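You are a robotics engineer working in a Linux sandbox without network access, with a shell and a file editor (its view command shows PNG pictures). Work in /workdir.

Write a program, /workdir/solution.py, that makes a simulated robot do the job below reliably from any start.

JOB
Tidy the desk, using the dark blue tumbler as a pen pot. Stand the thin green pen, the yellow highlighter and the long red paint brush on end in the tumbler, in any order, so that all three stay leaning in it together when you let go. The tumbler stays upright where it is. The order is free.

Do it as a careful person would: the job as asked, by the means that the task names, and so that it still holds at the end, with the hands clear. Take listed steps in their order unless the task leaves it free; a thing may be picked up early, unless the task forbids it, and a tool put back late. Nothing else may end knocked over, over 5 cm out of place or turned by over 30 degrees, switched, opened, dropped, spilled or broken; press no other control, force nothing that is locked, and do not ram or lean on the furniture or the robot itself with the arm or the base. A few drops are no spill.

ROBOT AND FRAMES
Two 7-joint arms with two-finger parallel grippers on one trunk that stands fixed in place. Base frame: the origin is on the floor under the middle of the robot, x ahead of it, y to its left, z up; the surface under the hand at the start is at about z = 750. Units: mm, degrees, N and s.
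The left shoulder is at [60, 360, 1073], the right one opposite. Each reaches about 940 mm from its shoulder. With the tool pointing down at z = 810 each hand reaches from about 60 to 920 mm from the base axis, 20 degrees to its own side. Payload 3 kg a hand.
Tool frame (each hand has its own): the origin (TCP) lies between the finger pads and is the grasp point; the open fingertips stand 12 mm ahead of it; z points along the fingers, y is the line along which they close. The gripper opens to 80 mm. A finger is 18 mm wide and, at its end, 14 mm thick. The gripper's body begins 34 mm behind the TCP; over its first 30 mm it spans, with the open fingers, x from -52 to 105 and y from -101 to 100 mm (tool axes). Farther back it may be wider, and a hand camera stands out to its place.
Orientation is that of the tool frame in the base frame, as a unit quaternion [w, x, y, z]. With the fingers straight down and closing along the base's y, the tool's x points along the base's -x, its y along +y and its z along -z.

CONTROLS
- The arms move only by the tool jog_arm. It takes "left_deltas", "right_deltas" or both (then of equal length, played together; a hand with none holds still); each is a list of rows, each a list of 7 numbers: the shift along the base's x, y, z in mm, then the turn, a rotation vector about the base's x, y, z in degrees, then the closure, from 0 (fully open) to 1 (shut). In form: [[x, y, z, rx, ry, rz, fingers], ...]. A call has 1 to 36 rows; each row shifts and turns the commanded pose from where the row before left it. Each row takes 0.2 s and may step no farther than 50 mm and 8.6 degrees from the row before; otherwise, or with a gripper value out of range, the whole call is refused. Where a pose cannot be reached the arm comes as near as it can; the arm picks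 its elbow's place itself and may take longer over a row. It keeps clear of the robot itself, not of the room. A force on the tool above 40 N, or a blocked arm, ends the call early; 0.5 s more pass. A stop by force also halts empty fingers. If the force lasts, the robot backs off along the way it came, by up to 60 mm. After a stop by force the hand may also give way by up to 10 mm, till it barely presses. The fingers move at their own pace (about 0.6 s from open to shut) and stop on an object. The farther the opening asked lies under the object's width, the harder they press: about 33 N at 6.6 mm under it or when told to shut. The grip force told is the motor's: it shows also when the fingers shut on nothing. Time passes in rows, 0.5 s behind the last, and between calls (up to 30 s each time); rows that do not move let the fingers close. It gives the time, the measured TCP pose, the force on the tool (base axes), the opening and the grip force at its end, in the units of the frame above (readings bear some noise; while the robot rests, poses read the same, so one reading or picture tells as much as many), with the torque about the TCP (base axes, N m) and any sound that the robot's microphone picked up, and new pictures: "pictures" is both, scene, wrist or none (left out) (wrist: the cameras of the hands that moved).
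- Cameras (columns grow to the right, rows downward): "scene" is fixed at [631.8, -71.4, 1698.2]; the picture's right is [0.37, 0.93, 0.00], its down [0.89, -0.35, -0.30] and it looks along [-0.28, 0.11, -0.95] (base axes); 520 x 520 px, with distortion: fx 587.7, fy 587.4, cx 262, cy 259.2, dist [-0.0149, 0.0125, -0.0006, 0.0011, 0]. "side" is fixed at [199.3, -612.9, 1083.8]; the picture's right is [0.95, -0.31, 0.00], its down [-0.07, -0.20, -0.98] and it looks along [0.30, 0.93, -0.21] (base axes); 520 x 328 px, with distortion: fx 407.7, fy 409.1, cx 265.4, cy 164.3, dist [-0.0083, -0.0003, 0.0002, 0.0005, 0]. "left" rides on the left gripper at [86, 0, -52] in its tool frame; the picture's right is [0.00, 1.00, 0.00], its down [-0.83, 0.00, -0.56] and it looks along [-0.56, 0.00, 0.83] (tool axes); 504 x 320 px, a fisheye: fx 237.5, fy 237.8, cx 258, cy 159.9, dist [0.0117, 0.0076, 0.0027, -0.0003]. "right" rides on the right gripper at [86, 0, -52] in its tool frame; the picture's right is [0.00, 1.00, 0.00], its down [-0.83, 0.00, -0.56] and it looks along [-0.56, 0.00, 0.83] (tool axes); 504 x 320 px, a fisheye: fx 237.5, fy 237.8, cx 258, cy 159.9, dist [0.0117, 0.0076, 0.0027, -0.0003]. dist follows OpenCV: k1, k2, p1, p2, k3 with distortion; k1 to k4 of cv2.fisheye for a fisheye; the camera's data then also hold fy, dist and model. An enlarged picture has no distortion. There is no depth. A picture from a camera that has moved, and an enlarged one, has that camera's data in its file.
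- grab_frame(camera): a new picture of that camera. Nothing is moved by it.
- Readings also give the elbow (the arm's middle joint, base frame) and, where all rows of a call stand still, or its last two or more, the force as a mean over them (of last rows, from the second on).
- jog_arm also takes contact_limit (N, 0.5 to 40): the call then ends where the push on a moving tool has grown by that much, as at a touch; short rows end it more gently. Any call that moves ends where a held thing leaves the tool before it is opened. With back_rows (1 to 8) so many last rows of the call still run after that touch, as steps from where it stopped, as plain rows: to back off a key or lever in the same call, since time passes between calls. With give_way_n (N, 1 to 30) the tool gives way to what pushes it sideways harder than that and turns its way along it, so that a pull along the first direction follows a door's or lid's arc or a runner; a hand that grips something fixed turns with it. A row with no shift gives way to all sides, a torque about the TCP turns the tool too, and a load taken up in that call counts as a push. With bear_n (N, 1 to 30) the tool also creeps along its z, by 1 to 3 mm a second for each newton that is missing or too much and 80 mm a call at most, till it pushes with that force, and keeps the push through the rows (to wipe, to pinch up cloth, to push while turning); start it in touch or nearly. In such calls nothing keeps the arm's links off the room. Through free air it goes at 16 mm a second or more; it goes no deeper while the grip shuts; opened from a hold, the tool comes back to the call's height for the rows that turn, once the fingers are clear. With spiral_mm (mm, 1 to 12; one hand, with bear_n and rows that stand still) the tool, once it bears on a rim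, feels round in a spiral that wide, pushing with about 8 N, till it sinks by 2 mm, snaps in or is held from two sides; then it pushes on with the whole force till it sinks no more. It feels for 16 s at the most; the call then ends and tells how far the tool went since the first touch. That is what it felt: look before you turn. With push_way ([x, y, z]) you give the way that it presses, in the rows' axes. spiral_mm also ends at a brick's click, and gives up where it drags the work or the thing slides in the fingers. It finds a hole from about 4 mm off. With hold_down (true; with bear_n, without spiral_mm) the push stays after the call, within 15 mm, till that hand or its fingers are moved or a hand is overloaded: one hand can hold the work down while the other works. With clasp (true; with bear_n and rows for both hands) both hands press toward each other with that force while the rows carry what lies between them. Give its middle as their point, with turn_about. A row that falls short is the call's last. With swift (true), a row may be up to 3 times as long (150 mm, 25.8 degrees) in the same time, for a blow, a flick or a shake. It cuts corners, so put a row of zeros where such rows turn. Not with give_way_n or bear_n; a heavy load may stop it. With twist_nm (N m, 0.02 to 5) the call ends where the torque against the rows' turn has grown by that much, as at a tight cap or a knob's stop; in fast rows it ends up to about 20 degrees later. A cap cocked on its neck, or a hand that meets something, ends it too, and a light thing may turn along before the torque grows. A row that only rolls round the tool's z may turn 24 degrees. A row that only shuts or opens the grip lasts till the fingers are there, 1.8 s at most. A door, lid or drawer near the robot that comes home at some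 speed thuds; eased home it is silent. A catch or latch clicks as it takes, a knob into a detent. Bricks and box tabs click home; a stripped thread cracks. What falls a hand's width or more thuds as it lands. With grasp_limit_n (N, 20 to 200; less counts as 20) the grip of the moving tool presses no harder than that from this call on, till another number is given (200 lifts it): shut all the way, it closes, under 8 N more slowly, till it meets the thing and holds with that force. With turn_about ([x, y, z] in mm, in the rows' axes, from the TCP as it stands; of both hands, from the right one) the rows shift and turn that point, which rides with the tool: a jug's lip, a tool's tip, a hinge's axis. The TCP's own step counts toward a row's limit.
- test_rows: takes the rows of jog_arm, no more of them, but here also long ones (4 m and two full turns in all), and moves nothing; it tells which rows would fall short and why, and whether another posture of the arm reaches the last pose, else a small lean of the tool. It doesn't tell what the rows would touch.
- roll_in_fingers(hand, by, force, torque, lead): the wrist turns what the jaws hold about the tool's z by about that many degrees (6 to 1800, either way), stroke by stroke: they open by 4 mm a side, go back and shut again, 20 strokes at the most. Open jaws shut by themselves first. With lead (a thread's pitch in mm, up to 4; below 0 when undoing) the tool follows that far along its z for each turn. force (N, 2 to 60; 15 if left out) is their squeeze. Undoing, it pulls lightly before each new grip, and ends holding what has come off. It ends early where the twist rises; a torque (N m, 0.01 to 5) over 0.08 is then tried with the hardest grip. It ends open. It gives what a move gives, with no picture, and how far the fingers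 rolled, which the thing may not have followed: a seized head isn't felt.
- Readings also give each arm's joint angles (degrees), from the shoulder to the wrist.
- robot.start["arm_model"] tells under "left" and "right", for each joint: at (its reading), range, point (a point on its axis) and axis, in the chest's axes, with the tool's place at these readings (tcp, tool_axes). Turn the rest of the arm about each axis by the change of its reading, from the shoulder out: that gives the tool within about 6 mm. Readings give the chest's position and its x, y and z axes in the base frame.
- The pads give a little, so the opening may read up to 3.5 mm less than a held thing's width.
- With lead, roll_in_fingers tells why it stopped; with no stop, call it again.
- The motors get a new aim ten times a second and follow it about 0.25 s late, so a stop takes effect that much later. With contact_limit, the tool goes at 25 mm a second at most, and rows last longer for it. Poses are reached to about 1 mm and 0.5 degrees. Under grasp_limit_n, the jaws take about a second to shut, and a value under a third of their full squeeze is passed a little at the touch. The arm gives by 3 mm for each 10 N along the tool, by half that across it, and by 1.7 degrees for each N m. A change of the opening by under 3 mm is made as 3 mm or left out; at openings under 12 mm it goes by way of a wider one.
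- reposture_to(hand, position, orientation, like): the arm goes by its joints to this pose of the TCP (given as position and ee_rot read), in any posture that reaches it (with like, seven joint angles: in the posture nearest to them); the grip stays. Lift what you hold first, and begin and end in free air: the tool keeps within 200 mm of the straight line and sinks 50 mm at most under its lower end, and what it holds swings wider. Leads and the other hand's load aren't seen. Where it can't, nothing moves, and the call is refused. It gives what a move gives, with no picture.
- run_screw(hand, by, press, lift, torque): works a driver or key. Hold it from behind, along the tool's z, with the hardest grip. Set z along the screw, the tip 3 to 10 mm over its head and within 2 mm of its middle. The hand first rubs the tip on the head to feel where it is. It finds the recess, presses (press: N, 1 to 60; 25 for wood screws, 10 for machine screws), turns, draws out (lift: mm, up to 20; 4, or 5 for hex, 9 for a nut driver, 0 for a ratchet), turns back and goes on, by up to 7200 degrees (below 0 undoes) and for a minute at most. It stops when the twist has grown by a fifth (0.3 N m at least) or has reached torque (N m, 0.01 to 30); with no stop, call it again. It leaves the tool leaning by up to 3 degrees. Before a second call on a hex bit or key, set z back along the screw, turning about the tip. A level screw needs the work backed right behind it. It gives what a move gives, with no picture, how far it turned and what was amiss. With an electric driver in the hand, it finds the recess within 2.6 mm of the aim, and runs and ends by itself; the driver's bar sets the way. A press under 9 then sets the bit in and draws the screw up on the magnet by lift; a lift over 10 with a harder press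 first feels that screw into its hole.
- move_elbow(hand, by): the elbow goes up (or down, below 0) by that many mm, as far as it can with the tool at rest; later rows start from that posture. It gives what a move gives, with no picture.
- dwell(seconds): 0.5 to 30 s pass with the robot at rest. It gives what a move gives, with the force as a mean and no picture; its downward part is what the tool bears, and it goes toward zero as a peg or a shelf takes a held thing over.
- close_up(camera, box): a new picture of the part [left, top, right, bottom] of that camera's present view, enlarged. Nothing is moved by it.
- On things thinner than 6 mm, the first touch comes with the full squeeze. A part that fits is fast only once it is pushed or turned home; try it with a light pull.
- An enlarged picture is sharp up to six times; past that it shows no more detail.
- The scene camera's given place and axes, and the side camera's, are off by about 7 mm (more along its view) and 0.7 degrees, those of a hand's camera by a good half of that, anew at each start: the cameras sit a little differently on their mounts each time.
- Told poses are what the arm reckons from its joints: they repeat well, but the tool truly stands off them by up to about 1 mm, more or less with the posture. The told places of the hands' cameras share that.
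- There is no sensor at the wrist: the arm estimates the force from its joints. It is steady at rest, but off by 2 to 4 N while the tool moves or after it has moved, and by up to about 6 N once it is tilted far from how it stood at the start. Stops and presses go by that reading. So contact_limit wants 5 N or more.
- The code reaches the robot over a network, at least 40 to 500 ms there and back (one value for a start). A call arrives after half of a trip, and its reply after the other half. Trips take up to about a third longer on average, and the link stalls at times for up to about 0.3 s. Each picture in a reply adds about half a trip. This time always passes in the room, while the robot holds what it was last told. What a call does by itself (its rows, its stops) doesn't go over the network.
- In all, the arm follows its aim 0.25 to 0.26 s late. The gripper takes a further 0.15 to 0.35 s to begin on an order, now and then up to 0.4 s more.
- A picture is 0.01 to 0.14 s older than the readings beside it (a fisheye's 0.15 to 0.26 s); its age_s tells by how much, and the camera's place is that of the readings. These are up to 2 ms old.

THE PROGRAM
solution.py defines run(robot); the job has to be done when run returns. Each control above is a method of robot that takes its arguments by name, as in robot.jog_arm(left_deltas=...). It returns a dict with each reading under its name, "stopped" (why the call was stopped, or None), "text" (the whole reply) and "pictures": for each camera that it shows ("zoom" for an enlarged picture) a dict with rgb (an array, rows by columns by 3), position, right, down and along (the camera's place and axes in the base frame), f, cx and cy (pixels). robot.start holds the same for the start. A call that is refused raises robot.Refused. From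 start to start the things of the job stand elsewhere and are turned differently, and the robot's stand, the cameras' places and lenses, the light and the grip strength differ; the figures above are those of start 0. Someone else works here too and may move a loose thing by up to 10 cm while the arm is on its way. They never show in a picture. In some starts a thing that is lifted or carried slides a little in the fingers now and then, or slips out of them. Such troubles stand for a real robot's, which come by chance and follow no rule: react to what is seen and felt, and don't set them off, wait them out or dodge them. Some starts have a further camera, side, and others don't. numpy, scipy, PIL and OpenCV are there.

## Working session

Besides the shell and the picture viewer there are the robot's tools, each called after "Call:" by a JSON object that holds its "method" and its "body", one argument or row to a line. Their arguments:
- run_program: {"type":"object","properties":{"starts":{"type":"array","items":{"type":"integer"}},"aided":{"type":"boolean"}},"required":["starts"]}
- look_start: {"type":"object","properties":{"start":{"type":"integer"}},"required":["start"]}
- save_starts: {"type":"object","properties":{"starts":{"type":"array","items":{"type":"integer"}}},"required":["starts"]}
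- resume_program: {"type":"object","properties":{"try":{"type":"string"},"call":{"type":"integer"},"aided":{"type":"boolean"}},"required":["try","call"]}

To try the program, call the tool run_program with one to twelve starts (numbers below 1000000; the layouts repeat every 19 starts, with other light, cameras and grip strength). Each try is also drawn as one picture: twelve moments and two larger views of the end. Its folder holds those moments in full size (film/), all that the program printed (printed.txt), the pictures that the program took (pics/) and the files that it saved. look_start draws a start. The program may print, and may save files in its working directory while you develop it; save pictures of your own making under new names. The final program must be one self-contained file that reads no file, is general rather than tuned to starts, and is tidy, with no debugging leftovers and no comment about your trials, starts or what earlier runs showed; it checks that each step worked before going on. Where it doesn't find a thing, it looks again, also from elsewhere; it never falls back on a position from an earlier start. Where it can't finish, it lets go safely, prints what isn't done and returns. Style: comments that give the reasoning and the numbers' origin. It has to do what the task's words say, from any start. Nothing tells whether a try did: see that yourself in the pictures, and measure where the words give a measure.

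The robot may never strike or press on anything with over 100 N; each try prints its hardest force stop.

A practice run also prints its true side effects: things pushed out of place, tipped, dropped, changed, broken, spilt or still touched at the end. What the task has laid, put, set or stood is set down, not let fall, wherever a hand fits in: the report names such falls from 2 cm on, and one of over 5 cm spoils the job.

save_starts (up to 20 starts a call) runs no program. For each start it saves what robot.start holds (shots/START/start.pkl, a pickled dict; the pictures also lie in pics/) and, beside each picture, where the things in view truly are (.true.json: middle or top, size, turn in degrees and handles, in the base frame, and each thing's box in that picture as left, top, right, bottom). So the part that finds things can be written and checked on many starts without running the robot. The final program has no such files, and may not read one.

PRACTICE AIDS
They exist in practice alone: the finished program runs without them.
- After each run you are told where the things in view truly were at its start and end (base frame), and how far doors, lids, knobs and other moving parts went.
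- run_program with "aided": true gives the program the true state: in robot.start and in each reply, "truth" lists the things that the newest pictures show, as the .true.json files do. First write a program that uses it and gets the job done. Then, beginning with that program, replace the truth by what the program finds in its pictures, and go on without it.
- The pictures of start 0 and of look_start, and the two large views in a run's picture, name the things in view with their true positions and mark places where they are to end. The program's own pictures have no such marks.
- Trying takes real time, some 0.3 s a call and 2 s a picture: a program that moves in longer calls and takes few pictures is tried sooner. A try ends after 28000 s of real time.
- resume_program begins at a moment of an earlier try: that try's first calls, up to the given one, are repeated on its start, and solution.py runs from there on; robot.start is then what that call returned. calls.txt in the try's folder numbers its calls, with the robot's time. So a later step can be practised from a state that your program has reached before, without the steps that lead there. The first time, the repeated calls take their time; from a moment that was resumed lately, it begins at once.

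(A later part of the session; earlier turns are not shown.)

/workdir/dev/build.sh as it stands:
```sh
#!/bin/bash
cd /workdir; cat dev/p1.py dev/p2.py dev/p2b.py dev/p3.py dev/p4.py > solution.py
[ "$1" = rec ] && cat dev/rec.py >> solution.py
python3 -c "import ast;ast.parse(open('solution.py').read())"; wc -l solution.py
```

```bash
cd /workdir && cat dev/p3.py
```

```text
# ---------------------------------------------------------------- planning

YAW_MIDDLE = {"left": -42, "right": 72}  # the yaw at which the last joint is mid-range, over the desk
# With the rod upright the hand leans back. At these yaws it leans to its own side, where the wrist is well bent.
YAW_UPRIGHT = {"left": -72, "right": 72}
TILT, BACK_TILT = 40, -24  # of the hand at the pinch; past these its body or its camera would brush things on the desk
HUB_X = 430.0          # over the desk, between its near edge and the boom
HOVER = 110.0          # over the pinch: the fingertips are level with the rim and the camera sees the whole rod
ENTRY = 40.0           # of the foot over the rim when the hold is measured: clear of the pen's top, 27 over it
DIP = 8.0              # of the foot under the rim when the entry is checked: too little to tip the tumbler over
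PICK_PLAY, TIGHT_PLAY = 16.0, 7.0  # how much wider than the rod the jaws stand: as a rule, and where room is scarce
RUN_UP = 6.0           # from a fingertip to the rod that it is about to push
SLIDE, RAKE = 50.0, 30.0  # how far a rod is pushed along itself, or its end aside: enough to make room for a pinch

# A pinch is `reach` from the foot, with the hand leaning toward the top by `tilt` and turned off square by `skew`.
Pinch = namedtuple("Pinch", "head_down reach tilt skew play cost")
Grasp = namedtuple("Grasp", "pinch pose held opening cost")
# `entry`, `dipped`, `on_line` and `pose` (at the floor) are the poses on the way down; `way` points up the rod.
Insertion = namedtuple("Insertion", "entry dipped on_line pose way cost")
Route = namedtuple("Route", "waypoints end")  # `end` is a planner for the arm as it will stand there
Pick = namedtuple("Pick", "planner grasp waypoints")
Push = namedtuple("Push", "rod pose stroke opening cost")  # the hand goes from `pose` by `stroke`, at the rod's foot


def placed(poses, balls):
    """Balls of the tool frame at each of the poses."""
    centres = from_tool(poses, balls[:, :3])
    return np.concatenate([centres, np.broadcast_to(balls[:, 3:], centres.shape[:2] + (1,))], axis=-1)


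def lowest(balls):
    return (balls[..., 2] - balls[..., 3]).min(axis=-1)


def standing_pinches(kind, tilts=(TILT, 30, 20)):
    """The pinches from which a turn of the wrist stands the rod up."""
    return [Pinch(head_down, reach, tilt, 0, PICK_PLAY, cost + 0.5 * (TILT - tilt))
            for (head_down, reach, cost), tilt in itertools.product(kind.holds, tilts)]


def shifting_pinches(kind):
    """The pinches that will do for laying the rod elsewhere. Best is an upright hand, square on the middle.

    Beside the tumbler or another rod, often only an end can be had, with the hand leaning away from the neighbour."""
    middle, pinches = kind.length / 2, []
    for head_down, place, tilt, skew, play in itertools.product(
            (False, True), np.linspace(*kind.solid, 7), (0, 20, TILT, BACK_TILT), (0, -15, 15, -30, 30, -45, 45),
            (PICK_PLAY, TIGHT_PLAY)):
        pinch = Pinch(head_down, kind.length - place if head_down else place, tilt, skew, play, 0)
        cost = 0.2 * (abs(place - middle) + max(tilt, -2 * tilt)) + 0.7 * abs(skew) + 2 * (PICK_PLAY - play)
        if tilt >= 0 or pinch.reach <= middle + 1:  # else the camera would come down on the rod
            pinches.append(pinch._replace(cost=cost if stays_in_view(kind, pinch) else cost + 15))
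    return pinches


def stays_in_view(kind, pinch):
    """From close by, the camera sees the rod only from the fingers to its foot, and not well at a grazing angle."""
    return pinch.reach >= kind.length / 2 - 1 and pinch.tilt >= 0


def squared(rod, pose):
    """The lying rod once the jaws at `pose` have centred it and turned it square."""
    way = level_way(pose[3])
    foot = at_height(pose[:2], rod.foot[2]) - (pose[:3] - rod.foot) @ rod.way * way
    return rod._replace(foot=foot, top=foot + rod.kind.length * way)


def tips_on_desk(point, yaw, tilt):
    """The pose over a point with the fingertips on the desk. A pad's corners lie 12 ahead of the TCP and 9 aside."""
    depth = 12 * np.cos(np.radians(tilt)) + 9 * abs(np.sin(np.radians(tilt)))
    return np.r_[point[:2], DESK + depth, yaw, 0, tilt]


def grasp_at(rod, pinch, near_yaw):
    rod, skew = rod.with_foot(pinch.head_down), np.radians(pinch.skew)
    yaw = wound_near(bearing(rod.way) + pinch.skew, near_yaw)
    pose = tips_on_desk(rod.foot + pinch.reach * rod.way, yaw, pinch.tilt)
    opening = (2 * rod.kind.radius + 22 * abs(np.sin(skew))) / np.cos(skew) + pinch.play  # 22: a leaning pad's length
    return Grasp(pinch, pose, squared(rod, pose).in_tool(pose), opening, pinch.cost)


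def slides(rod):
    """Pushes of a lying rod along itself, with the fingers shut.

    Their tip is 28 by 18. It may stand aside to miss a neighbour, as long as it still covers the rod's axis."""
    for turn, half_width, half_depth in ((0, 14, 9), (180, 14, 9), (90, 9, 14), (-90, 9, 14)):
        for aside in np.linspace(3 - half_width, half_width - 3, 5):
            spot = rod.foot - (half_depth + RUN_UP) * rod.way + aside * np.cross(UP, rod.way)
            yield Push(rod, tips_on_desk(spot, bearing(rod.way) + turn, 0), (RUN_UP + SLIDE) * rod.way, 0, abs(aside))


def rakes(rod, way):
    """Pushes of a lying rod's foot sideways, with one finger of the open jaws and the hand leaning out beyond the foot.

    A finger is 14 thick, so its middle is 47 from the TCP. This keeps the hand off the tumbler where no pinch does."""
    stances = ((180, 0), (180, 20), (180, TILT), (0, 0), (0, BACK_TILT))
    for (turn, tilt), skew, finger, inward in itertools.product(stances, (0, -15, 15, -30, 30), (47, -47), (5, -2)):
        yaw, behind = bearing(rod.way) + turn + skew, rod.kind.radius + RUN_UP + 7 + 9 * abs(np.sin(np.radians(skew)))
        spot = rod.foot + inward * rod.way - behind * way + finger * level_way(yaw + 90)
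        cost = 0.1 * abs(tilt) + 0.2 * abs(skew) - inward
        yield Push(rod, tips_on_desk(spot, yaw, tilt), (RUN_UP + RAKE) * way, FULL_OPENING, cost)


def sidestep(rod, tumbler):
    """The shift that takes a lying rod out from under the tumbler's flaring wall, so that it can be lifted past it."""
    nearest = min(rod.balls()[:, :2] - tumbler, key=np.linalg.norm)
    return at_height(unit(nearest) * shortfall(np.linalg.norm(nearest), RIM_RADIUS + rod.kind.radius + 4), 0)


def retreat(pose):
    """The way out after letting go: the fingers draw back along themselves, where there is room for them, then rise."""
    back = shifted(pose, -70 * tool_axes(pose)[:, 2])
    return [back, shifted(back, 60 * UP)]


def down_and_out(insertion):
    """The waypoints that follow an insertion's entry."""
    return [insertion.dipped, insertion.on_line, insertion.pose, *retreat(insertion.pose)]


class Planner:
    """Finds grasps, insertions and routes for one arm while the other stands still and watches."""

    def __init__(self, arm, other, world, clearance=10):
        self.arm, self.other, self.world, self.clearance = arm, other, world, clearance

    # ------------------------------------------------------------ routes

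    def through(self, waypoints):
        """The route through the waypoints, if the arm can follow it with its links clear of everything.

        Where it already stands a little too near to something, it may draw away."""
        arm, poses = self.arm, np.vstack([self.arm.pose, steps([self.arm.pose, *waypoints])])
        track = arm.follow(poses)
        if track is None:
            return None
        links, hand = np.array([arm.link_balls(joints) for joints in track]), placed(poses, arm.hand(FULL_OPENING))
        other = self.other.capsules()
        for spare in (self.world.gap(links) - self.clearance, lowest(links) - DESK - 25,
                      capsule_gap(links, other), capsule_gap(hand, other + [arm.column()])):
            if spare.min() < min(0, spare[0] - 1):
                return None
        return Route(waypoints, Planner(arm.after(waypoints, track[-1]), self.other, self.world, self.clearance))

    def detours(self, goal):
        """Via poses to try, the plainest first. With the hand upright a change of yaw takes only the last joint."""
        start = self.arm.pose
        yield []
        for pose in (start, goal):  # under the boom the wrist has to stay low
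            yield [np.r_[min(pose[0], HUB_X), pose[1:]]]
        for height in max(start[2], goal[2]) + np.array([0, 50, 110]):
            first, last = (np.r_[pose[:2], height, pose[3:]] for pose in (start, goal))
            yield [first, last]
            yield [np.r_[first[:3], goal[3], 0, 0], last]
            yield [first, np.r_[last[:3], start[3], 0, 0]]
            yield [np.r_[first[:4], 0, 0], np.r_[(first[:3] + last[:3]) / 2, goal[3], 0, 0], last]
            for aside in (-50, 50):  # round the dead point of a straight wrist
                yield [np.r_[min(start[0], HUB_X), first[1:3], start[3] + aside, start[4:]]]
            for y in (-60, 60, 180):
                yield [first, np.r_[HUB_X, y, height, (start[3] + goal[3]) / 2, 0, 0], last]

    def routes(self, goal, held=None, first=()):
        """The routes through free air to `goal`; the lists of via poses in `first` are tried first."""
        balls, kind = self.arm.hand(self.arm.opening), held and held.kind
        if held:
            balls = np.vstack([self.arm.hand(2 * kind.radius), held.balls()])
        ends = placed([self.arm.pose, goal], balls)
        margin = min(25, self.world.gap(ends, kind).min() - 4)
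        level = min(DESK + 60, lowest(ends).min() - 4)
        for vias in itertools.chain(first, self.detours(goal)):
            swept = placed(steps([self.arm.pose, *vias, goal], mm=10, degrees=3), balls)
            if lowest(swept).min() > level and self.world.gap(swept, kind).min() > margin:
                route = self.through([*vias, goal])
                if route:
                    yield route

    def leads_on(self, route, then):
        """Whether the arm can go on from the route's end through the waypoints in `then`, and from there home."""
        beyond, back = route.end.through([route.waypoints[-1], *then]), [*route.waypoints[::-1], self.arm.pose]
        return beyond and any(beyond.end.routes(HOME[self.arm.side], first=([], back))) and beyond.end.arm.gets_here()

    def route(self, goal, held=None, then=()):
        """The plainest route to `goal`, if it leads on through the waypoints in `then`."""
        route = next(self.routes(goal, held), None)
        return route if route and self.leads_on(route, then) else None

    def route_home(self, trail):
        """A short cut can leave the shoulder wound up; then the arm goes back along its `trail`, raised if need be.

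        The links' and the boom's models are each 10 mm and more too thick, which is drawn on if nothing else works."""
        back = trail[::-1]
        raised = [np.r_[pose[:2], max(pose[2], OVERHEAD), pose[3:]] for pose in [self.arm.pose, *back]]
        for clearance in (self.clearance, 0, -10):
            planner, found = Planner(self.arm, self.other, self.world, clearance), []
            for route in planner.routes(HOME[self.arm.side], first=([], back, raised)):
                if route.end.arm.gets_here():
                    found.append(route)
                    if not route.end.arm.wound_up():
                        break
            if found:
                return min(found, key=lambda route: route.end.arm.wound_up())
        return None

    # ------------------------------------------------------------ on the desk

    def descent_gap(self, pose, kind, opening):
        """How close the open hand comes to anything but this kind of rod on its way down to `pose`."""
        descent = steps([shifted(pose, HOVER * UP), pose], mm=10)
        return self.world.gap(placed(descent, self.arm.hand(opening)), kind).min()

    def grasps(self, rod, pinches):
        """The grasps of a lying rod that leave the hand clear, with either winding of the wrist."""
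        middle = YAW_MIDDLE[self.arm.side]
        for pinch in pinches:
            grasp = grasp_at(rod, pinch, middle)
            gap = self.descent_gap(grasp.pose, rod.kind, grasp.opening)
            if pinch.skew:  # the jaws will swing the rod round
                swing = [grasp.pose - (0, 0, 0, share * pinch.skew, 0, 0) for share in (0, 0.5)]
                gap = min(gap, 3 + self.world.gap(placed(swing, grasp.held.balls()), rod.kind).min())
            for winding in (0, -360, 360):
                pose = grasp.pose + (0, 0, 0, winding, 0, 0)
                if gap > 3 and abs(pose[3] - middle) < 200:
                    yield grasp._replace(pose=pose, cost=grasp.cost + 2 * shortfall(gap, 12))

    def approach(self, pose, held=None):
        """A route to the hover pose over `pose`, from which the arm can go on down."""
        return self.route(shifted(pose, HOVER * UP), held, then=[pose])

    def is_handy(self, rod):
        """Whether this arm can pinch a rod lying so, with room to spare, and take it to the tumbler."""
        for grasp in self.grasps(rod, [pinch for pinch in standing_pinches(rod.kind) if pinch.cost <= 5]):
            route = grasp.cost <= 5 and self.approach(grasp.pose)
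            if route and route.end.delivery(grasp.held):
                return True
        return False

    def free_spots(self, held):
        """Where on the bare wood the held rod could lie, nearest first: the rod there and the hand's pose."""
        kind, post, spots = held.kind, self.world.post, []
        pitch = np.clip(held.level_pitch, BACK_TILT, TILT)
        balls = np.vstack([self.arm.hand(FULL_OPENING), held.balls()])
        for x, y, turn in grid(np.arange(-310, -139, 34), np.arange(90, 411, 40), np.arange(-180, 180, 30)):
            rod = Rod.lying_at(kind, post + (x, y), turn, held.head_down)
            inside = min(self.world.inside_desk(end) for end in (rod.foot, rod.top))
            room = self.world.gap(rod.balls(), kind)
            if inside > 25 and room > 20:
                pose = np.array([0, 0, 0, wound_near(turn, YAW_MIDDLE[self.arm.side]), 0, pitch])
                pose[:3] = rod.middle - tool_axes(pose) @ held.middle
                pose[2] += shortfall(lowest(placed(pose, balls))[0], DESK)
                effort = np.linalg.norm(pose[:2] - self.arm.pose[:2]) + abs(pose[3] - self.arm.pose[3])
                cramped = shortfall(inside, 70) + shortfall(room, 45) + shortfall(np.hypot(x, y), 300) / 2
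                spots.append((effort + 4 * cramped, rod, pose))
        return [spot[1:] for spot in sorted(spots, key=lambda spot: spot[0])]

    def put_down(self, held):
        """A route to the hover pose over a clear spot of the desk from which an arm can take the rod to the tumbler.

        The rod may roll a little, so that arm has to have clearance to spare; and where it lay before will not do."""
        kind = held.kind
        homes = [self.arm.at_home(), self.other.at_home()]
        usual = grasp_at(Rod.lying_at(kind, (0, 0), 0, False), standing_pinches(kind)[0], 0).held
        spots = [(rod, pose) for rod, pose in self.free_spots(held)
                 if all(rod.apart(former) > 40 for former in self.world.lay_at[kind])]
        for clearance in (self.clearance + 15, self.clearance):
            takers = [Planner(*arms, self.world, clearance) for arms in (homes, homes[::-1])]
            takers = [taker for taker in takers if taker.delivery(usual)]
            for rod, pose in spots if takers else ():
                if self.descent_gap(pose, kind, 2 * kind.radius + PICK_PLAY) > 12:
                    route = any(taker.is_handy(rod) for taker in takers) and self.approach(pose, held)
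                    if route:
                        return route
        return None

    def best_push(self, pushes):
        """The cheapest of the pushes that the arm can make with nothing else touched, and the waypoints to it."""
        clear = []
        for push in pushes:
            pose = np.r_[push.pose[:3], wound_near(push.pose[3], YAW_MIDDLE[self.arm.side]), push.pose[4:]]
            gap = min(self.descent_gap(shifted(pose, share * push.stroke), push.rod.kind, push.opening)
                      for share in (0, 0.5, 1))
            if gap > 1:
                clear.append(push._replace(pose=pose, cost=push.cost + 3 * shortfall(gap, 6)))
        for push in sorted(clear, key=lambda push: push.cost):
            route = self.route(shifted(push.pose, HOVER * UP), then=[push.pose, shifted(push.pose, push.stroke)])
            if route:
                return push, route.waypoints
        return None

    # ------------------------------------------------------------ into the tumbler

    def mouth(self, kind):
        """The place in the tumbler's mouth that is farthest from the rim and from the tops of the rods in it."""
        spots = self.world.tumbler + np.vstack([ring(radius, 2 * radius + 1) for radius in range(0, 22, 3)])
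        probes = np.stack([at_height(spots, RIM + height) for height in (-DIP, 0, 10, 20, 30)], axis=1)
        return spots[self.world.gap(balls_at(probes, kind.radius), kind, hollow=True).argmax()]

    def lines(self, kind):
        """The best lines for a rod from the tumbler's floor up: their feet, directions and costs."""
        spots = self.world.tumbler + np.vstack([ring(0, 1), ring(7, 6), ring(13, 12), ring(18, 12), ring(22, 12)])
        feet = at_height(np.repeat(spots, len(spots), axis=0), FLOOR)
        ways = unit(at_height(np.tile(spots, (len(spots), 1)), RIM) - feet)
        lean = np.degrees(np.arccos(ways[:, 2]))
        axes = feet[:, None] + np.arange(kind.radius, 190, 8)[:, None] * ways[:, None]
        room = self.world.gap(balls_at(axes, kind.radius), kind, hollow=True)
        # At a lean of 10 degrees none of the three can balance on its end, so it comes to rest against the rim.
        cost = 3 * shortfall(room, 7) + 2 * shortfall(lean, 10) + 2 * shortfall(16, lean)
        best = np.argsort(cost)[:100]
        return feet[best], ways[best], cost[best]

    def insertions(self, held):
        """For each yaw, the best way down into the tumbler that leaves the hand clear."""
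        kind, world = held.kind, self.world
        feet, ways, line_cost = self.lines(kind)
        mouth, hand = self.mouth(kind), self.arm.hand(2 * kind.radius + TIGHT_PLAY)
        watched_from = bearing(HOME[self.other.side][:2] - world.tumbler)
        for aside in range(-72, 73, 12):
            yaw = YAW_UPRIGHT[self.arm.side] + aside
            # A pivot in the fingers shows to the other hand only from the side; from 35 degrees on it is good to 4 mm.
            blind = shortfall(abs(yaw - watched_from), 35)
            local = Rotation.from_euler("z", -yaw, degrees=True).apply(ways)
            roll, lean = np.degrees([np.arctan2(-local[:, 1], local[:, 2]), np.arcsin(local[:, 0])])
            poses = np.c_[feet, np.full(len(feet), yaw), roll, held.level_pitch - 90 + lean]
            poses[:, :3] -= tool_axes(poses) @ held.foot
            gap = lowest(placed(poses, hand)) - DESK - 8
            for rise in (0, 10, 22, 45, 80):
                gap = np.minimum(gap, world.gap(placed(shifted(poses, rise * ways), hand), kind, hollow=True))
            cost = line_cost + 4 * shortfall(gap, 8) + 0.3 * np.abs(roll) + 0.003 * aside ** 2 + blind
            i = np.where(gap > 2, cost, np.inf).argmin()
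            if gap[i] > 2:
                entry, dipped = (shifted(poses[i], at_height(mouth, z) - feet[i]) for z in (RIM + ENTRY, RIM - DIP))
                on_line = shifted(poses[i], ways[i] * (RIM - 25 - FLOOR))
                yield Insertion(entry, dipped, on_line, poses[i], ways[i], cost[i])

    def delivery(self, held):
        """The best insertion that the arm can see through, and the waypoints to its entry; None if there is none."""
        hand = self.arm.hand(2 * held.kind.radius + TIGHT_PLAY)
        for insertion in sorted(self.insertions(held), key=lambda i: i.cost + 0.1 * abs(i.entry[3] - self.arm.pose[3])):
            if self.world.gap(placed(retreat(insertion.pose), hand), held.kind).min() > 5:
                route = self.route(insertion.entry, held, then=down_and_out(insertion))
                if route:
                    return insertion, route.waypoints
        return None

    def exposure(self, held, waypoints):
        """How likely the rod is to end off the desk, or out of reach behind the boom, if it slips out on this way.

        A rod that falls level stays within about 20 of the spot; one that lands on its end goes half its length
        and more. Each row also counts a little in itself, so that the shorter of two safe ways wins."""
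        feet, tops = from_tool(steps([self.arm.pose, *waypoints]), np.array([held.foot, held.top])).transpose(1, 0, 2)
        room = [min(self.world.inside_desk(spot), self.world.post[0] + 40 - spot[0]) for spot in (feet + tops) / 2]
        scatter = 20 + 70 * np.abs(unit(tops - feet)[:, 2])
        return np.sum(np.exp(-(np.maximum(room, 0) / scatter) ** 2 / 2) + 0.02)

    def safest_carry(self, held, insertion):
        """The least exposed waypoints to the entry; mostly the rod stays level and low till it is by the tumbler."""
        start, goal = self.arm.pose, insertion.entry
        ways = list(self.detours(goal))
        for offset in np.vstack([ring(radius, 8) for radius in (60, 110, 160)]):
            upright = shifted(goal, at_height(offset, 0))
            ways += [[upright], [np.r_[upright[:2], start[2], goal[3], start[4:]], upright]]
        ways.sort(key=lambda vias: self.exposure(held, [*vias, goal]))
        routes = self.routes(goal, held, first=ways)
        return next((route.waypoints for route in routes if self.leads_on(route, down_and_out(insertion))), None)


def ranked_grasps(planners, rod, pinches):
    options = [(grasp, planner) for planner in planners for grasp in planner.grasps(rod, pinches)]
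    return sorted(options, key=lambda option: option[0].cost)


def pick_for_tumbler(planners, rod):
    """The cheapest pick, over both arms, from which the rod can go straight into the tumbler; None if there is none."""
    best, least = None, np.inf
    for grasp, planner in ranked_grasps(planners, rod, standing_pinches(rod.kind)):
        if best and grasp.cost > best.grasp.cost + 8:
            break
        route = planner.approach(grasp.pose)
        delivery = route and route.end.delivery(grasp.held)
        if delivery:
            insertion, waypoints = delivery
            carry = np.abs(np.diff([route.waypoints[-1], *waypoints], axis=0)).sum(axis=0)
            cost = grasp.cost + insertion.cost + 0.02 * carry[:3].sum() + 0.05 * carry[3]
            if cost < least:
                best, least = Pick(planner, grasp, route.waypoints), cost
    return best


def pick_for_shifting(planners, rod):
    """The cheapest pick from which the rod can be laid down in a handier place; None if there is none."""
    options = ranked_grasps(planners, rod, shifting_pinches(rod.kind))
    reached = ((grasp, planner, planner.approach(grasp.pose)) for grasp, planner in options)
    for grasp, planner, route in itertools.islice((option for option in reached if option[2]), 8):
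        if route.end.put_down(grasp.held):
            return Pick(planner, grasp, route.waypoints)
    return None


def push_for(planners, rods):
    """A push after which one of the rods can be picked up: the planner, the push and the waypoints to it; or None."""
    world, rods = planners[0].world, [rod.with_foot(head_down) for rod in rods for head_down in (False, True)]
    outcomes = [(rod.moved(SLIDE * rod.way), list(slides(rod))) for rod in rods]
    for rod, side in itertools.product(rods, (1, -1)):
        way = side * np.cross(UP, rod.way)
        foot = rod.top + rod.kind.length * unit(rod.foot + RAKE * way - rod.top)
        outcomes.append((rod._replace(foot=foot), list(rakes(rod, way))))
    for pushed, pushes in outcomes:
        if world.inside_desk(pushed.middle) > 30 and world.gap(pushed.balls(), pushed.kind) > -2:
            found = [(planner, *best) for planner in planners for best in [planner.best_push(pushes)] if best]
            if found and pick_for_shifting(planners, pushed):
                return min(found, key=lambda option: option[1].cost)
    return None
```

```bash
cd /workdir && cat dev/p4.py
```

```text
# ---------------------------------------------------------------- the job

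# Poses from which a hand's camera sees the desk from other sides than at home. They stay short of the boom.
LOOKOUTS = {
    "left": ((400, 210, OVERHEAD, 0, 0, 5), (430, 120, OVERHEAD, -150, 0, 25), (420, 160, OVERHEAD, -90, 0, -15)),
    "right": ((400, -110, OVERHEAD, 0, 0, 5), (430, -20, OVERHEAD, 150, 0, 25), (420, -60, OVERHEAD, 90, 0, -15)),
}
CAMERA_AT, CAMERA_SLANT = np.array([[86.0, 0, -52]]), 34.0  # in the tool frame; its view's angle to the fingers

# The least scores that count as a sighting: about half of what a clear view gives.
SURE_LYING, SURE_HELD, SURE_STANDING, SURE_TUMBLER, SURE_POST = 0.3, 25.0, 10.0, 0.3, 0.3
MOVED = 7.0    # two sightings of the tumbler at rest differ by less than this
EMPTY = 4.0    # jaws that shut to less than this hold nothing: the pen reads 7.5 at the least
FINGER_ROOM = 30.0  # beside a rod: a finger's 14, half of the jaws' play, and 8 to spare
ERRANDS = 25   # three do it if nothing slips or is moved


def touch_desk(arm, pose, kind):
    """Feel down to `pose`, at which the fingertips stand on the desk beside this kind of rod."""
    arm.set_down(pose, UP)
    if arm.pose[2] > pose[2] + 5.5:  # the mat is 3 thick
        raise Trouble(f"the fingers landed on something beside the {kind.name}")


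class Job:
    def __init__(self, robot):
        self.robot, self.world = robot, World()
        left, right = self.arms = Arm(robot, "left"), Arm(robot, "right")
        self.planners = Planner(left, right, self.world), Planner(right, left, self.world)
        self.mounts = {"left": np.zeros(6), "right": np.zeros(6)}
        self.held = None        # the Rod in the working hand, in its tool frame
        self.trail = []         # the working arm's waypoints through free air since it left home
        self.put_back = None    # the pose to which the held rod was first lifted, and the trail's length then
        self.errands = Counter()  # for each kind of rod
        self.misses = Counter()   # for each kind of rod: the errands in a row on which it was not even lifted

    # ------------------------------------------------------------ looking

    def look(self, arm, half_angle=None):
        """A picture from a hand's camera; with `half_angle` (radians), only its middle, enlarged."""
        rest = self.robot.dwell(seconds=0.5)  # a picture is up to 0.26 s old, so the arms first have to stand still
        for each in self.arms:
            each.read(rest)
        if half_angle:
            lens = self.robot.start["pictures"][arm.side]
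            half = min(half_angle * lens["f"], 140)
            box = [round(lens[centre] + side * half) for side in (-1, 1) for centre in ("cx", "cy")]
            picture = self.robot.close_up(camera=arm.side, box=box)["pictures"]["zoom"]
        else:
            picture = self.robot.grab_frame(camera=arm.side)["pictures"][arm.side]
        view = View(arm.side, picture, self.mounts[arm.side])
        for each in self.arms:
            view.hide(placed(each.pose, each.hand(each.opening))[0])
        return view

    def watch(self, arm):
        """Turn a hand at its home toward the tumbler and take a close picture of it and the space over it."""
        target = at_height(self.world.tumbler, RIM + 25)
        pose = np.r_[HOME[arm.side][:3], bearing(target - HOME[arm.side][:3]), 0, 0]
        for _ in range(3):
            sight = target - from_tool(pose, CAMERA_AT)[0, 0]
            pose[5] = CAMERA_SLANT - np.degrees(np.arccos(-unit(sight)[2]))
        if np.abs(pose - arm.pose).max() > 2:
            arm.move(pose)
        return self.look(arm, np.arctan(150 / np.linalg.norm(sight)))

    def lookout_views(self, planner):
        """Pictures from one arm's lookouts; it ends at home."""
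        arm, views = planner.arm, []
        for pose in np.array(LOOKOUTS[arm.side], float):
            route = planner.route(pose)
            if route:
                self.travel(arm, route.waypoints)
                views.append(self.look(arm))
        self.go_home(planner)
        return views

    def prepare(self):
        """Bring both hands home, calibrate their cameras and find the boom."""
        for arm in self.arms:
            # A hand may start right beside the boom, so it first draws straight back.
            arm.move(np.r_[min(arm.pose[0], HOME[arm.side][0]), arm.pose[1:]], HOME[arm.side])
            arm.raise_elbow()
            arm.home_joints = arm.joints
        views = [self.look(arm) for arm in self.arms]
        for planner in self.planners:
            views += self.lookout_views(planner)
        self.mounts = calibrate(views)
        for view in views:
            view.correct(self.mounts[view.camera])
        self.world.post, score = find_post(views)
        if score < SURE_POST:
            raise Trouble("the microphone boom was not found, so there is no telling where the arms are safe")
        self.world.fixtures = fixtures_round(self.world.post)

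    def sweeps(self, first):
        """Sets of pictures for a search: the `first`, then, as far as they are asked for, each arm's lookouts."""
        yield first
        for planner in self.planners:
            yield self.lookout_views(planner) or first

    def take_stock(self):
        """With both hands at home, find the tumbler and every rod afresh."""
        world = self.world
        home_views = [self.look(arm) for arm in self.arms]
        for views in self.sweeps(home_views):
            centre, score = find_tumbler(views)
            if score > SURE_TUMBLER:
                break
        else:
            world.standing = {}
            raise GivenUp("the tumbler was not found standing upright")
        expected = {kind: rod.moved(at_height(centre - world.tumbler, 0)) for kind, rod in world.standing.items()}
        world.tumbler, world.clutter = centre, find_clutter(home_views)
        close = [self.watch(arm) for arm in self.arms]
        world.tumbler, _ = find_tumbler(close, centre)

        lying, standing = {}, {}
        for sweep, views in enumerate(self.sweeps(home_views)):
            close += views if sweep else []
            views = [view.of_desk(world) for view in views]
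            for kind in (k for k in KINDS if k not in lying and k not in standing):
                on_desk, score = find_lying(views, kind, world.lying.get(kind))
                # A rod that was not stood in the tumbler can have fallen into it; that is the last place to look.
                if score < 2 * SURE_LYING and (kind in expected or (sweep == 2 and score < SURE_LYING)):
                    in_tumbler, shown = find_standing(close, kind, world.tumbler, expected.get(kind))
                    if shown > SURE_STANDING:
                        standing[kind] = in_tumbler
                if kind not in standing and score > SURE_LYING:
                    lying[kind] = on_desk
            if len(lying) + len(standing) == len(KINDS):
                break
        world.lying, world.standing = lying, standing

    def find_contents(self, views, shift=(0, 0)):
        """Find the rods in the tumbler anew, after it has been moved by `shift` or they have been stirred."""
        world = self.world
        for kind, rod in world.standing.items():
            world.standing[kind], _ = find_standing(views, kind, world.tumbler, rod.moved(at_height(shift, 0)))

    def both_views(self, planner):
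        return [self.watch(planner.other), self.look(planner.arm)]

    def tumbler_stays(self, views):
        """Whether a view shows the tumbler where it was. If it shows elsewhere, that is its place from now on."""
        centre, score = max((find_tumbler([view], self.world.tumbler) for view in views), key=lambda fit: fit[1])
        if score < SURE_TUMBLER:
            return False
        shift = centre - self.world.tumbler
        if np.linalg.norm(shift) < MOVED:
            return True
        self.world.tumbler = centre
        self.find_contents(views, shift)
        return False

    def as_planned(self, planner, leeway):
        """Whether the pictures show the tumbler, and the held rod's foot within `leeway`, as they were planned for."""
        arm, before = planner.arm, self.held
        views = self.both_views(planner)
        if arm.opening < EMPTY:
            raise Trouble(f"the {before.kind.name} slipped out of the fingers")
        held, score = find_held(views, arm.pose, before, self.world.tumbler)
        if score < SURE_HELD:
            raise Trouble(f"the {before.kind.name} can't be seen in the hand")
        if np.linalg.norm(held.foot - before.foot) > leeway:
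            self.held = held
        return self.tumbler_stays(views) and self.held is before

    # ------------------------------------------------------------ moving

    def travel(self, arm, waypoints):
        for waypoint in waypoints:
            arm.move(waypoint)
            self.trail.append(waypoint)

    def go_home(self, planner):
        arm = planner.arm
        for _ in range(3):
            route = planner.route_home(self.trail)
            try:
                if route is None:  # from a little nearer to its base the arm has more ways
                    arm.move(shifted(arm.pose, (-40, 0, 20)))
                    continue
                arm.move(*route.waypoints)
            except Trouble as trouble:
                print(f"On the way home: {trouble}")
                continue
            self.trail = []
            if arm.wound_up():
                arm.raise_elbow()
            return
        raise GivenUp(f"no free way home for the {arm.side} hand")

    def sighted(self, arm, kind, leeway):
        """The lying rod as this hand's camera shows it now, which has to be within `leeway` of where it was seen."""
        rod, score = find_lying([self.look(arm)], kind, self.world.lying[kind])
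        if score < SURE_LYING or rod.apart(self.world.lying[kind]) > leeway:
            raise Trouble(f"the {kind.name} is not where it was seen")
        self.world.lying[kind] = rod
        return rod

    def pick(self, planner, grasp, waypoints):
        """Go to the rod and down on it, pinch it and lift it. It may be moved meanwhile, so each stage has a look."""
        arm, kind, world = planner.arm, grasp.held.kind, self.world

        def aimed_anew(leeway):
            return grasp_at(self.sighted(arm, kind, leeway), grasp.pinch, arm.pose[3])

        arm.set_jaws(grasp.opening)
        self.travel(arm, waypoints)
        grasp = aimed_anew(25)
        if planner.descent_gap(grasp.pose, kind, grasp.opening) < 1:
            raise Trouble(f"no room for the hand at the {kind.name}")
        arm.move(shifted(grasp.pose, HOVER * UP))
        if arm.feel(shifted(grasp.pose, 24 * UP), 5):  # the fingertips stop short of the thickest rod's top
            raise Trouble(f"the hand met something over the {kind.name}")
        if stays_in_view(kind, grasp.pinch):  # else touch and the jaws' opening are the only checks from here on
            grasp = aimed_anew(12)
            arm.move(shifted(grasp.pose, 24 * UP))
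        touch_desk(arm, grasp.pose, kind)
        if stays_in_view(kind, grasp.pinch):
            grasp = aimed_anew(5)
        arm.set_jaws(0)
        if not EMPTY < arm.opening < 2 * kind.radius + 5 + 0.3 * abs(grasp.pinch.skew):
            arm.set_jaws(grasp.opening)
            raise Trouble(f"the jaws did not shut on the {kind.name}")
        rod = squared(world.lying.pop(kind).with_foot(grasp.held.head_down), arm.pose)
        lifted = shifted(arm.pose, HOVER * UP + sidestep(rod, world.tumbler))
        self.held, self.put_back, self.misses[kind] = rod.in_tool(arm.pose), (lifted, len(self.trail)), 0
        arm.move(lifted)

    def push(self, planner, push, waypoints):
        """Push a lying rod out of a tight spot. The next stocktaking shows what has come of it."""
        arm, rod = planner.arm, push.rod
        arm.set_jaws(push.opening)
        self.travel(arm, waypoints)
        pose = shifted(push.pose, self.sighted(arm, rod.kind, 12).with_foot(rod.head_down).foot - rod.foot)
        if planner.descent_gap(pose, rod.kind, push.opening) < -1:
            raise Trouble(f"no room for the hand at the {rod.kind.name}")
        arm.move(shifted(pose, HOVER * UP))
        touch_desk(arm, pose, rod.kind)
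        arm.move(shifted(arm.pose, shortfall(arm.pose[2], pose[2] + 2) * UP))  # they may be down beside the desk's edge
        if arm.feel(shifted(arm.pose, push.stroke), 5):
            raise Trouble(f"the push on the {rod.kind.name} met resistance")
        arm.move(shifted(arm.pose, HOVER * UP))

    def lower(self, planner, insertion):
        """From the entry pose, take the rod down till its foot stands on the floor; if that fails, draw it out again.

        A foot that lands on the rim tips the tumbler with less force than the arm can feel, and the rod may pivot
        in the fingers on its way. So the hold is measured once more when the foot is just inside the mouth."""
        arm, way_out = planner.arm, [insertion.entry]
        try:
            if not arm.feel(insertion.dipped, 5):
                if not self.as_planned(planner, 8):  # the rim hides the foot from some sides, which blurs the measure
                    return False
                way_out.insert(0, insertion.dipped)
                if not arm.feel(insertion.on_line, 5):
                    way_out.insert(0, insertion.on_line)
                    arm.set_down(insertion.pose, insertion.way)
            foot = self.held.in_room(arm.pose).foot
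            if foot[2] < FLOOR + 12:
                way_out = []
                return True
            self.world.clutter.append((foot, foot, 2))  # it has met one of the other rods here
        finally:
            if way_out:
                arm.move(*way_out)
        self.find_contents(self.both_views(planner))
        return False

    def stand_in_tumbler(self, planner):
        arm, kind = planner.arm, self.held.kind
        self.tumbler_stays(self.both_views(planner))
        for leeway in (4, 5, 6, 7, 7, 7, 7):  # the measure scatters by up to 4; the lines down leave 7 of room
            delivery = planner.delivery(self.held)
            if delivery is None:
                raise Trouble(f"no way into the tumbler with the {kind.name} held as it is")
            insertion, waypoints = delivery
            self.travel(arm, planner.safest_carry(self.held, insertion) or waypoints)
            if self.as_planned(planner, leeway) and self.lower(planner, insertion):
                arm.set_jaws(2 * kind.radius + TIGHT_PLAY)
                self.world.standing[kind], self.held = self.held.in_room(arm.pose), None
                return arm.move(*retreat(arm.pose))
        raise Trouble(f"the {kind.name} could not be brought down to the tumbler's floor")

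    def lay_down(self, planner):
        """Lay the held rod on a clear spot of the desk, where it can be pinched anew, or else back where it was."""
        arm, kind = planner.arm, self.held.kind
        lifted, trail_then = self.put_back
        route = planner.put_down(self.held)
        waypoints = route.waypoints if route else self.trail[trail_then:][::-1] + [lifted]
        self.travel(arm, waypoints)
        arm.set_down(shifted(waypoints[-1], -HOVER * UP), UP)
        arm.set_jaws(2 * kind.radius + PICK_PLAY)
        self.held = None
        arm.move(waypoints[-1])

    def empty_hand(self, planner):
        """After a trouble: rise clear of the desk and lay down what is still held."""
        arm = planner.arm
        for _ in range(3):
            try:
                arm.move(shifted(arm.pose, shortfall(arm.pose[2], DESK + 12 + HOVER) * UP))
                if self.held and arm.opening > EMPTY:
                    self.lay_down(planner)
                self.held = None
                return
            except Trouble as trouble:
                print(f"On emptying the hand: {trouble}")
        raise GivenUp(f"the {arm.side} hand could not be emptied")

    def let_go(self):
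        """The last resort: lower what is still held till it touches, open the fingers and lift them away."""
        for arm in self.arms:
            if arm.closure == 1 and arm.opening > EMPTY:
                start = arm.pose
                with contextlib.suppress(Trouble, self.robot.Refused):
                    arm.feel(np.r_[start[:2], DESK, start[3:]], 3)
                with contextlib.suppress(Trouble, self.robot.Refused):
                    arm.set_jaws(arm.opening + PICK_PLAY)
                    arm.move(start)

    def choose(self):
        """The next errand: the kind of rod that it moves, the planner of its arm, and its steps as functions.

        A rod that was missed twice running is shifted, which takes the more forgiving pinch. If it is hemmed in, its
        neighbour is shifted or one of them is pushed clear; stood in the tumbler first, a longer rod would bar the
        hand's way. Only a rod that can't be had at all, or has cost seven errands, has to let the others go first."""
        world = self.world
        for kind in sorted(world.lying, key=lambda kind: (self.errands[kind] // 7, KINDS.index(kind))):
            rod = world.lying[kind]
            neighbours = [other for other in world.lying.values()
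                          if other is not rod and capsule_gap(rod.balls(), [other.capsule()]) < FINGER_ROOM]
            options = [(rod, pick_for_tumbler, self.stand_in_tumbler), (rod, pick_for_shifting, self.lay_down)]
            if self.misses[kind] % 4 >= 2:
                options.reverse()
            for taken, chooser, finish in options + [(n, pick_for_shifting, self.lay_down) for n in neighbours]:
                if chooser is pick_for_shifting:
                    world.lay_at[taken.kind].append(taken)
                pick = chooser(self.planners, taken)
                if pick:
                    return taken.kind, pick.planner, [lambda: self.pick(*pick), lambda: finish(pick.planner)]
            found = push_for(self.planners, [rod, *neighbours])
            if found:
                planner, push, waypoints = found
                return push.rod.kind, planner, [lambda: self.push(planner, push, waypoints)]
        raise GivenUp("what is left on the desk is out of reach or hemmed in")

    def errand(self):
        """Move one rod. Whatever goes wrong, the hand ends empty and at home."""
        kind, planner, actions = self.choose()
        self.errands[kind] += 1
        self.misses[kind] += 1
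        try:
            for action in actions:
                action()
        except Trouble as trouble:
            print(f"Fetching the {kind.name}: {trouble}")
            self.empty_hand(planner)
        self.go_home(planner)
        planner.arm.set_jaws(FULL_OPENING)

    def tidy(self):
        self.prepare()
        self.take_stock()
        first_seen = self.world.tumbler
        while self.world.lying and self.errands.total() < ERRANDS:
            self.errand()
            self.take_stock()
        shift = np.linalg.norm(self.world.tumbler - first_seen)
        if shift > MOVED:
            print(f"The tumbler ends {shift:.0f} mm from where it was first seen.")


def run(robot):
    job = Job(robot)
    try:
        job.tidy()
    except (Trouble, GivenUp, robot.Refused) as reason:
        print(f"Stopped: {reason}")
        job.let_go()
    missing = [kind.name for kind in KINDS if kind not in job.world.standing]
    if missing:
        print(f"Not done; not seen standing in the tumbler: {', '.join(missing)}")
    else:
        print("Done: all three stand in the tumbler.")
```

```bash
cd /workdir && export OMP_NUM_THREADS=1 && dev/build.sh && cat dev/hard.py && timeout 550 python3 dev/hard.py any 113 v 2>&1 | tail -70
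```

```text
1664 solution.py
# planner benchmark: hard configurations after a slip. usage: hard.py MODE first last [full]
import sys,io,contextlib
_a=sys.argv; sys.argv=['x']; __name__='m'; exec(open('/workdir/dev/mock.py').read()); sys.argv=_a
def make(seed,mode):
    global M
    M=Mock(seed%19,seed,0); M.errands=M.shifts=0; w=M.w; rng=np.random.default_rng(seed+77)
    for _ in range(5000):
        w.lying={k:truth_rod(k,LAY[seed%19][k.name]) for k in KINDS}
        i,j,l=rng.permutation(3); a,b,c=KINDS[i],KINDS[j],KINDS[l]
        if mode=='side':
            ra=w.lying[a]; n=np.cross(UP,ra.way)*rng.choice((-1,1)); g=rng.uniform(0,24)
            mid=ra.middle+ra.way*rng.normal(0,30)+n*(a.radius+b.radius+g)
            rb=Rod.lying_at(b,mid[:2],bearing(ra.way)+rng.normal(0,10)+180*rng.integers(2),False); d=f'{b.name} beside {a.name} gap {g:.0f} along {(mid-ra.middle)@ra.way:.0f}'
        elif mode=='tan':
            ang=rng.uniform(0,360); al=rng.normal(0,12); mid=w.tumbler+level_way(ang)[:2]*(b.radius+31.5)+level_way(ang+90)[:2]*al
            rb=Rod.lying_at(b,mid,ang+90+180*rng.integers(2),False); d=f'{b.name} tangent at {ang:.0f} along {al:.0f}'
        elif mode=='cup':
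            ang=rng.uniform(0,360); mid=w.tumbler+level_way(ang)[:2]*rng.uniform(35,110)
            rb=Rod.lying_at(b,mid,rng.uniform(0,360),False); d=f'{b.name} by the tumbler'
            t=World(); t.tumbler=w.tumbler
            if t.gap(rb.balls())>15: continue
        else:
            f=rng.uniform(0,1); mid=w.lying[b].middle[:2]*f+w.tumbler*(1-f)+rng.normal(0,50,2)
            rb=Rod.lying_at(b,mid,rng.uniform(0,360),False); d=f'{b.name} anywhere'
        if w.gap(rb.balls(),b)>0 and M.on_desk([rb.foot,rb.top])>-15 and M.on_desk([rb.middle])>10:
            w.lying[b]=rb; return d+' at %s %.0f'%(rb.middle[:2]-w.post,bearing(rb.way))
mode=sys.argv[1]
seeds=[]
for a in sys.argv[2].split(','): seeds+=list(range(*map(int,a.split(':')))) if ':' in a else [int(a)]
verbose=len(sys.argv)>3
for seed in seeds:
    d=make(seed,mode); t=time.process_time(); out=io.StringIO()
    with contextlib.redirect_stdout(sys.stdout if verbose else out):
        try: run(M)
        except Exception: traceback.print_exc(file=sys.stdout)
    bad=[n for n in M.notes if n[0]=='!']
    print('RESULT',seed,'OK  ' if len(M.w.standing)==3 else 'FAIL',d,'| errands',M.errands,'shifts',M.shifts,'cpu %.0f'%(time.process_time()-t),[k.name for k in M.w.lying],bad,'TRACE' if 'Traceback' in out.getvalue() else '',flush=True)
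  > PUSH highlighter left [ 572.  -23.  765. -165.    0.  -24.] [  0. -36.   0.] 80.0
!! left links hit by 6
!! left links hit by 11
!! left links hit by 4
  > pick highlighter left [546. -33. 765. -24.   0.  40.] [  1. 110.  40.   0.  16.] cost 8 1
CARRY hig plain 20 0.13 safe 20 0.13 2 2 0.3s
    in off44 [-60.   0. -37.] cost 15 [  3.  -2.  37. 139.  60.  15. -75.]
  > pick pen left [ 513.  -95.  762. -219.    0.    0.] [ 0. 70.  0.  0. 16.] cost 0 2
    SHIFT
  > pick pen left [497. 197. 764.   2.   0.  20.] [  1. 122.  20.   0.  16.] cost 10 1
CARRY pen plain 23 0.05 safe 23 0.06 3 2 0.1s
    in off44 [-60.   2. -60.] cost 10 [  -3.   -7.   39.  141.  121.   27. -134.]
  > pick paint brush right [360. -86. 765. -94.   0.  40.] [  0. 130.  40.   0.  16.] cost 0 1
CARRY pai plain 32 1.58 safe 47 0.34 1 3 0.3s
    in off32 [ 72.  -6. -42.] cost 13 [-39.  20.  82. 139. -14.  -0. -26.]
Done: all three stand in the tumbler.
RESULT 113 OK   highlighter anywhere at [-148.  214.] -179 | errands 5 shifts 101 cpu 63 [] ['!! left links hit by 6', '!! left links hit by 11', '!! left links hit by 4'] 
```

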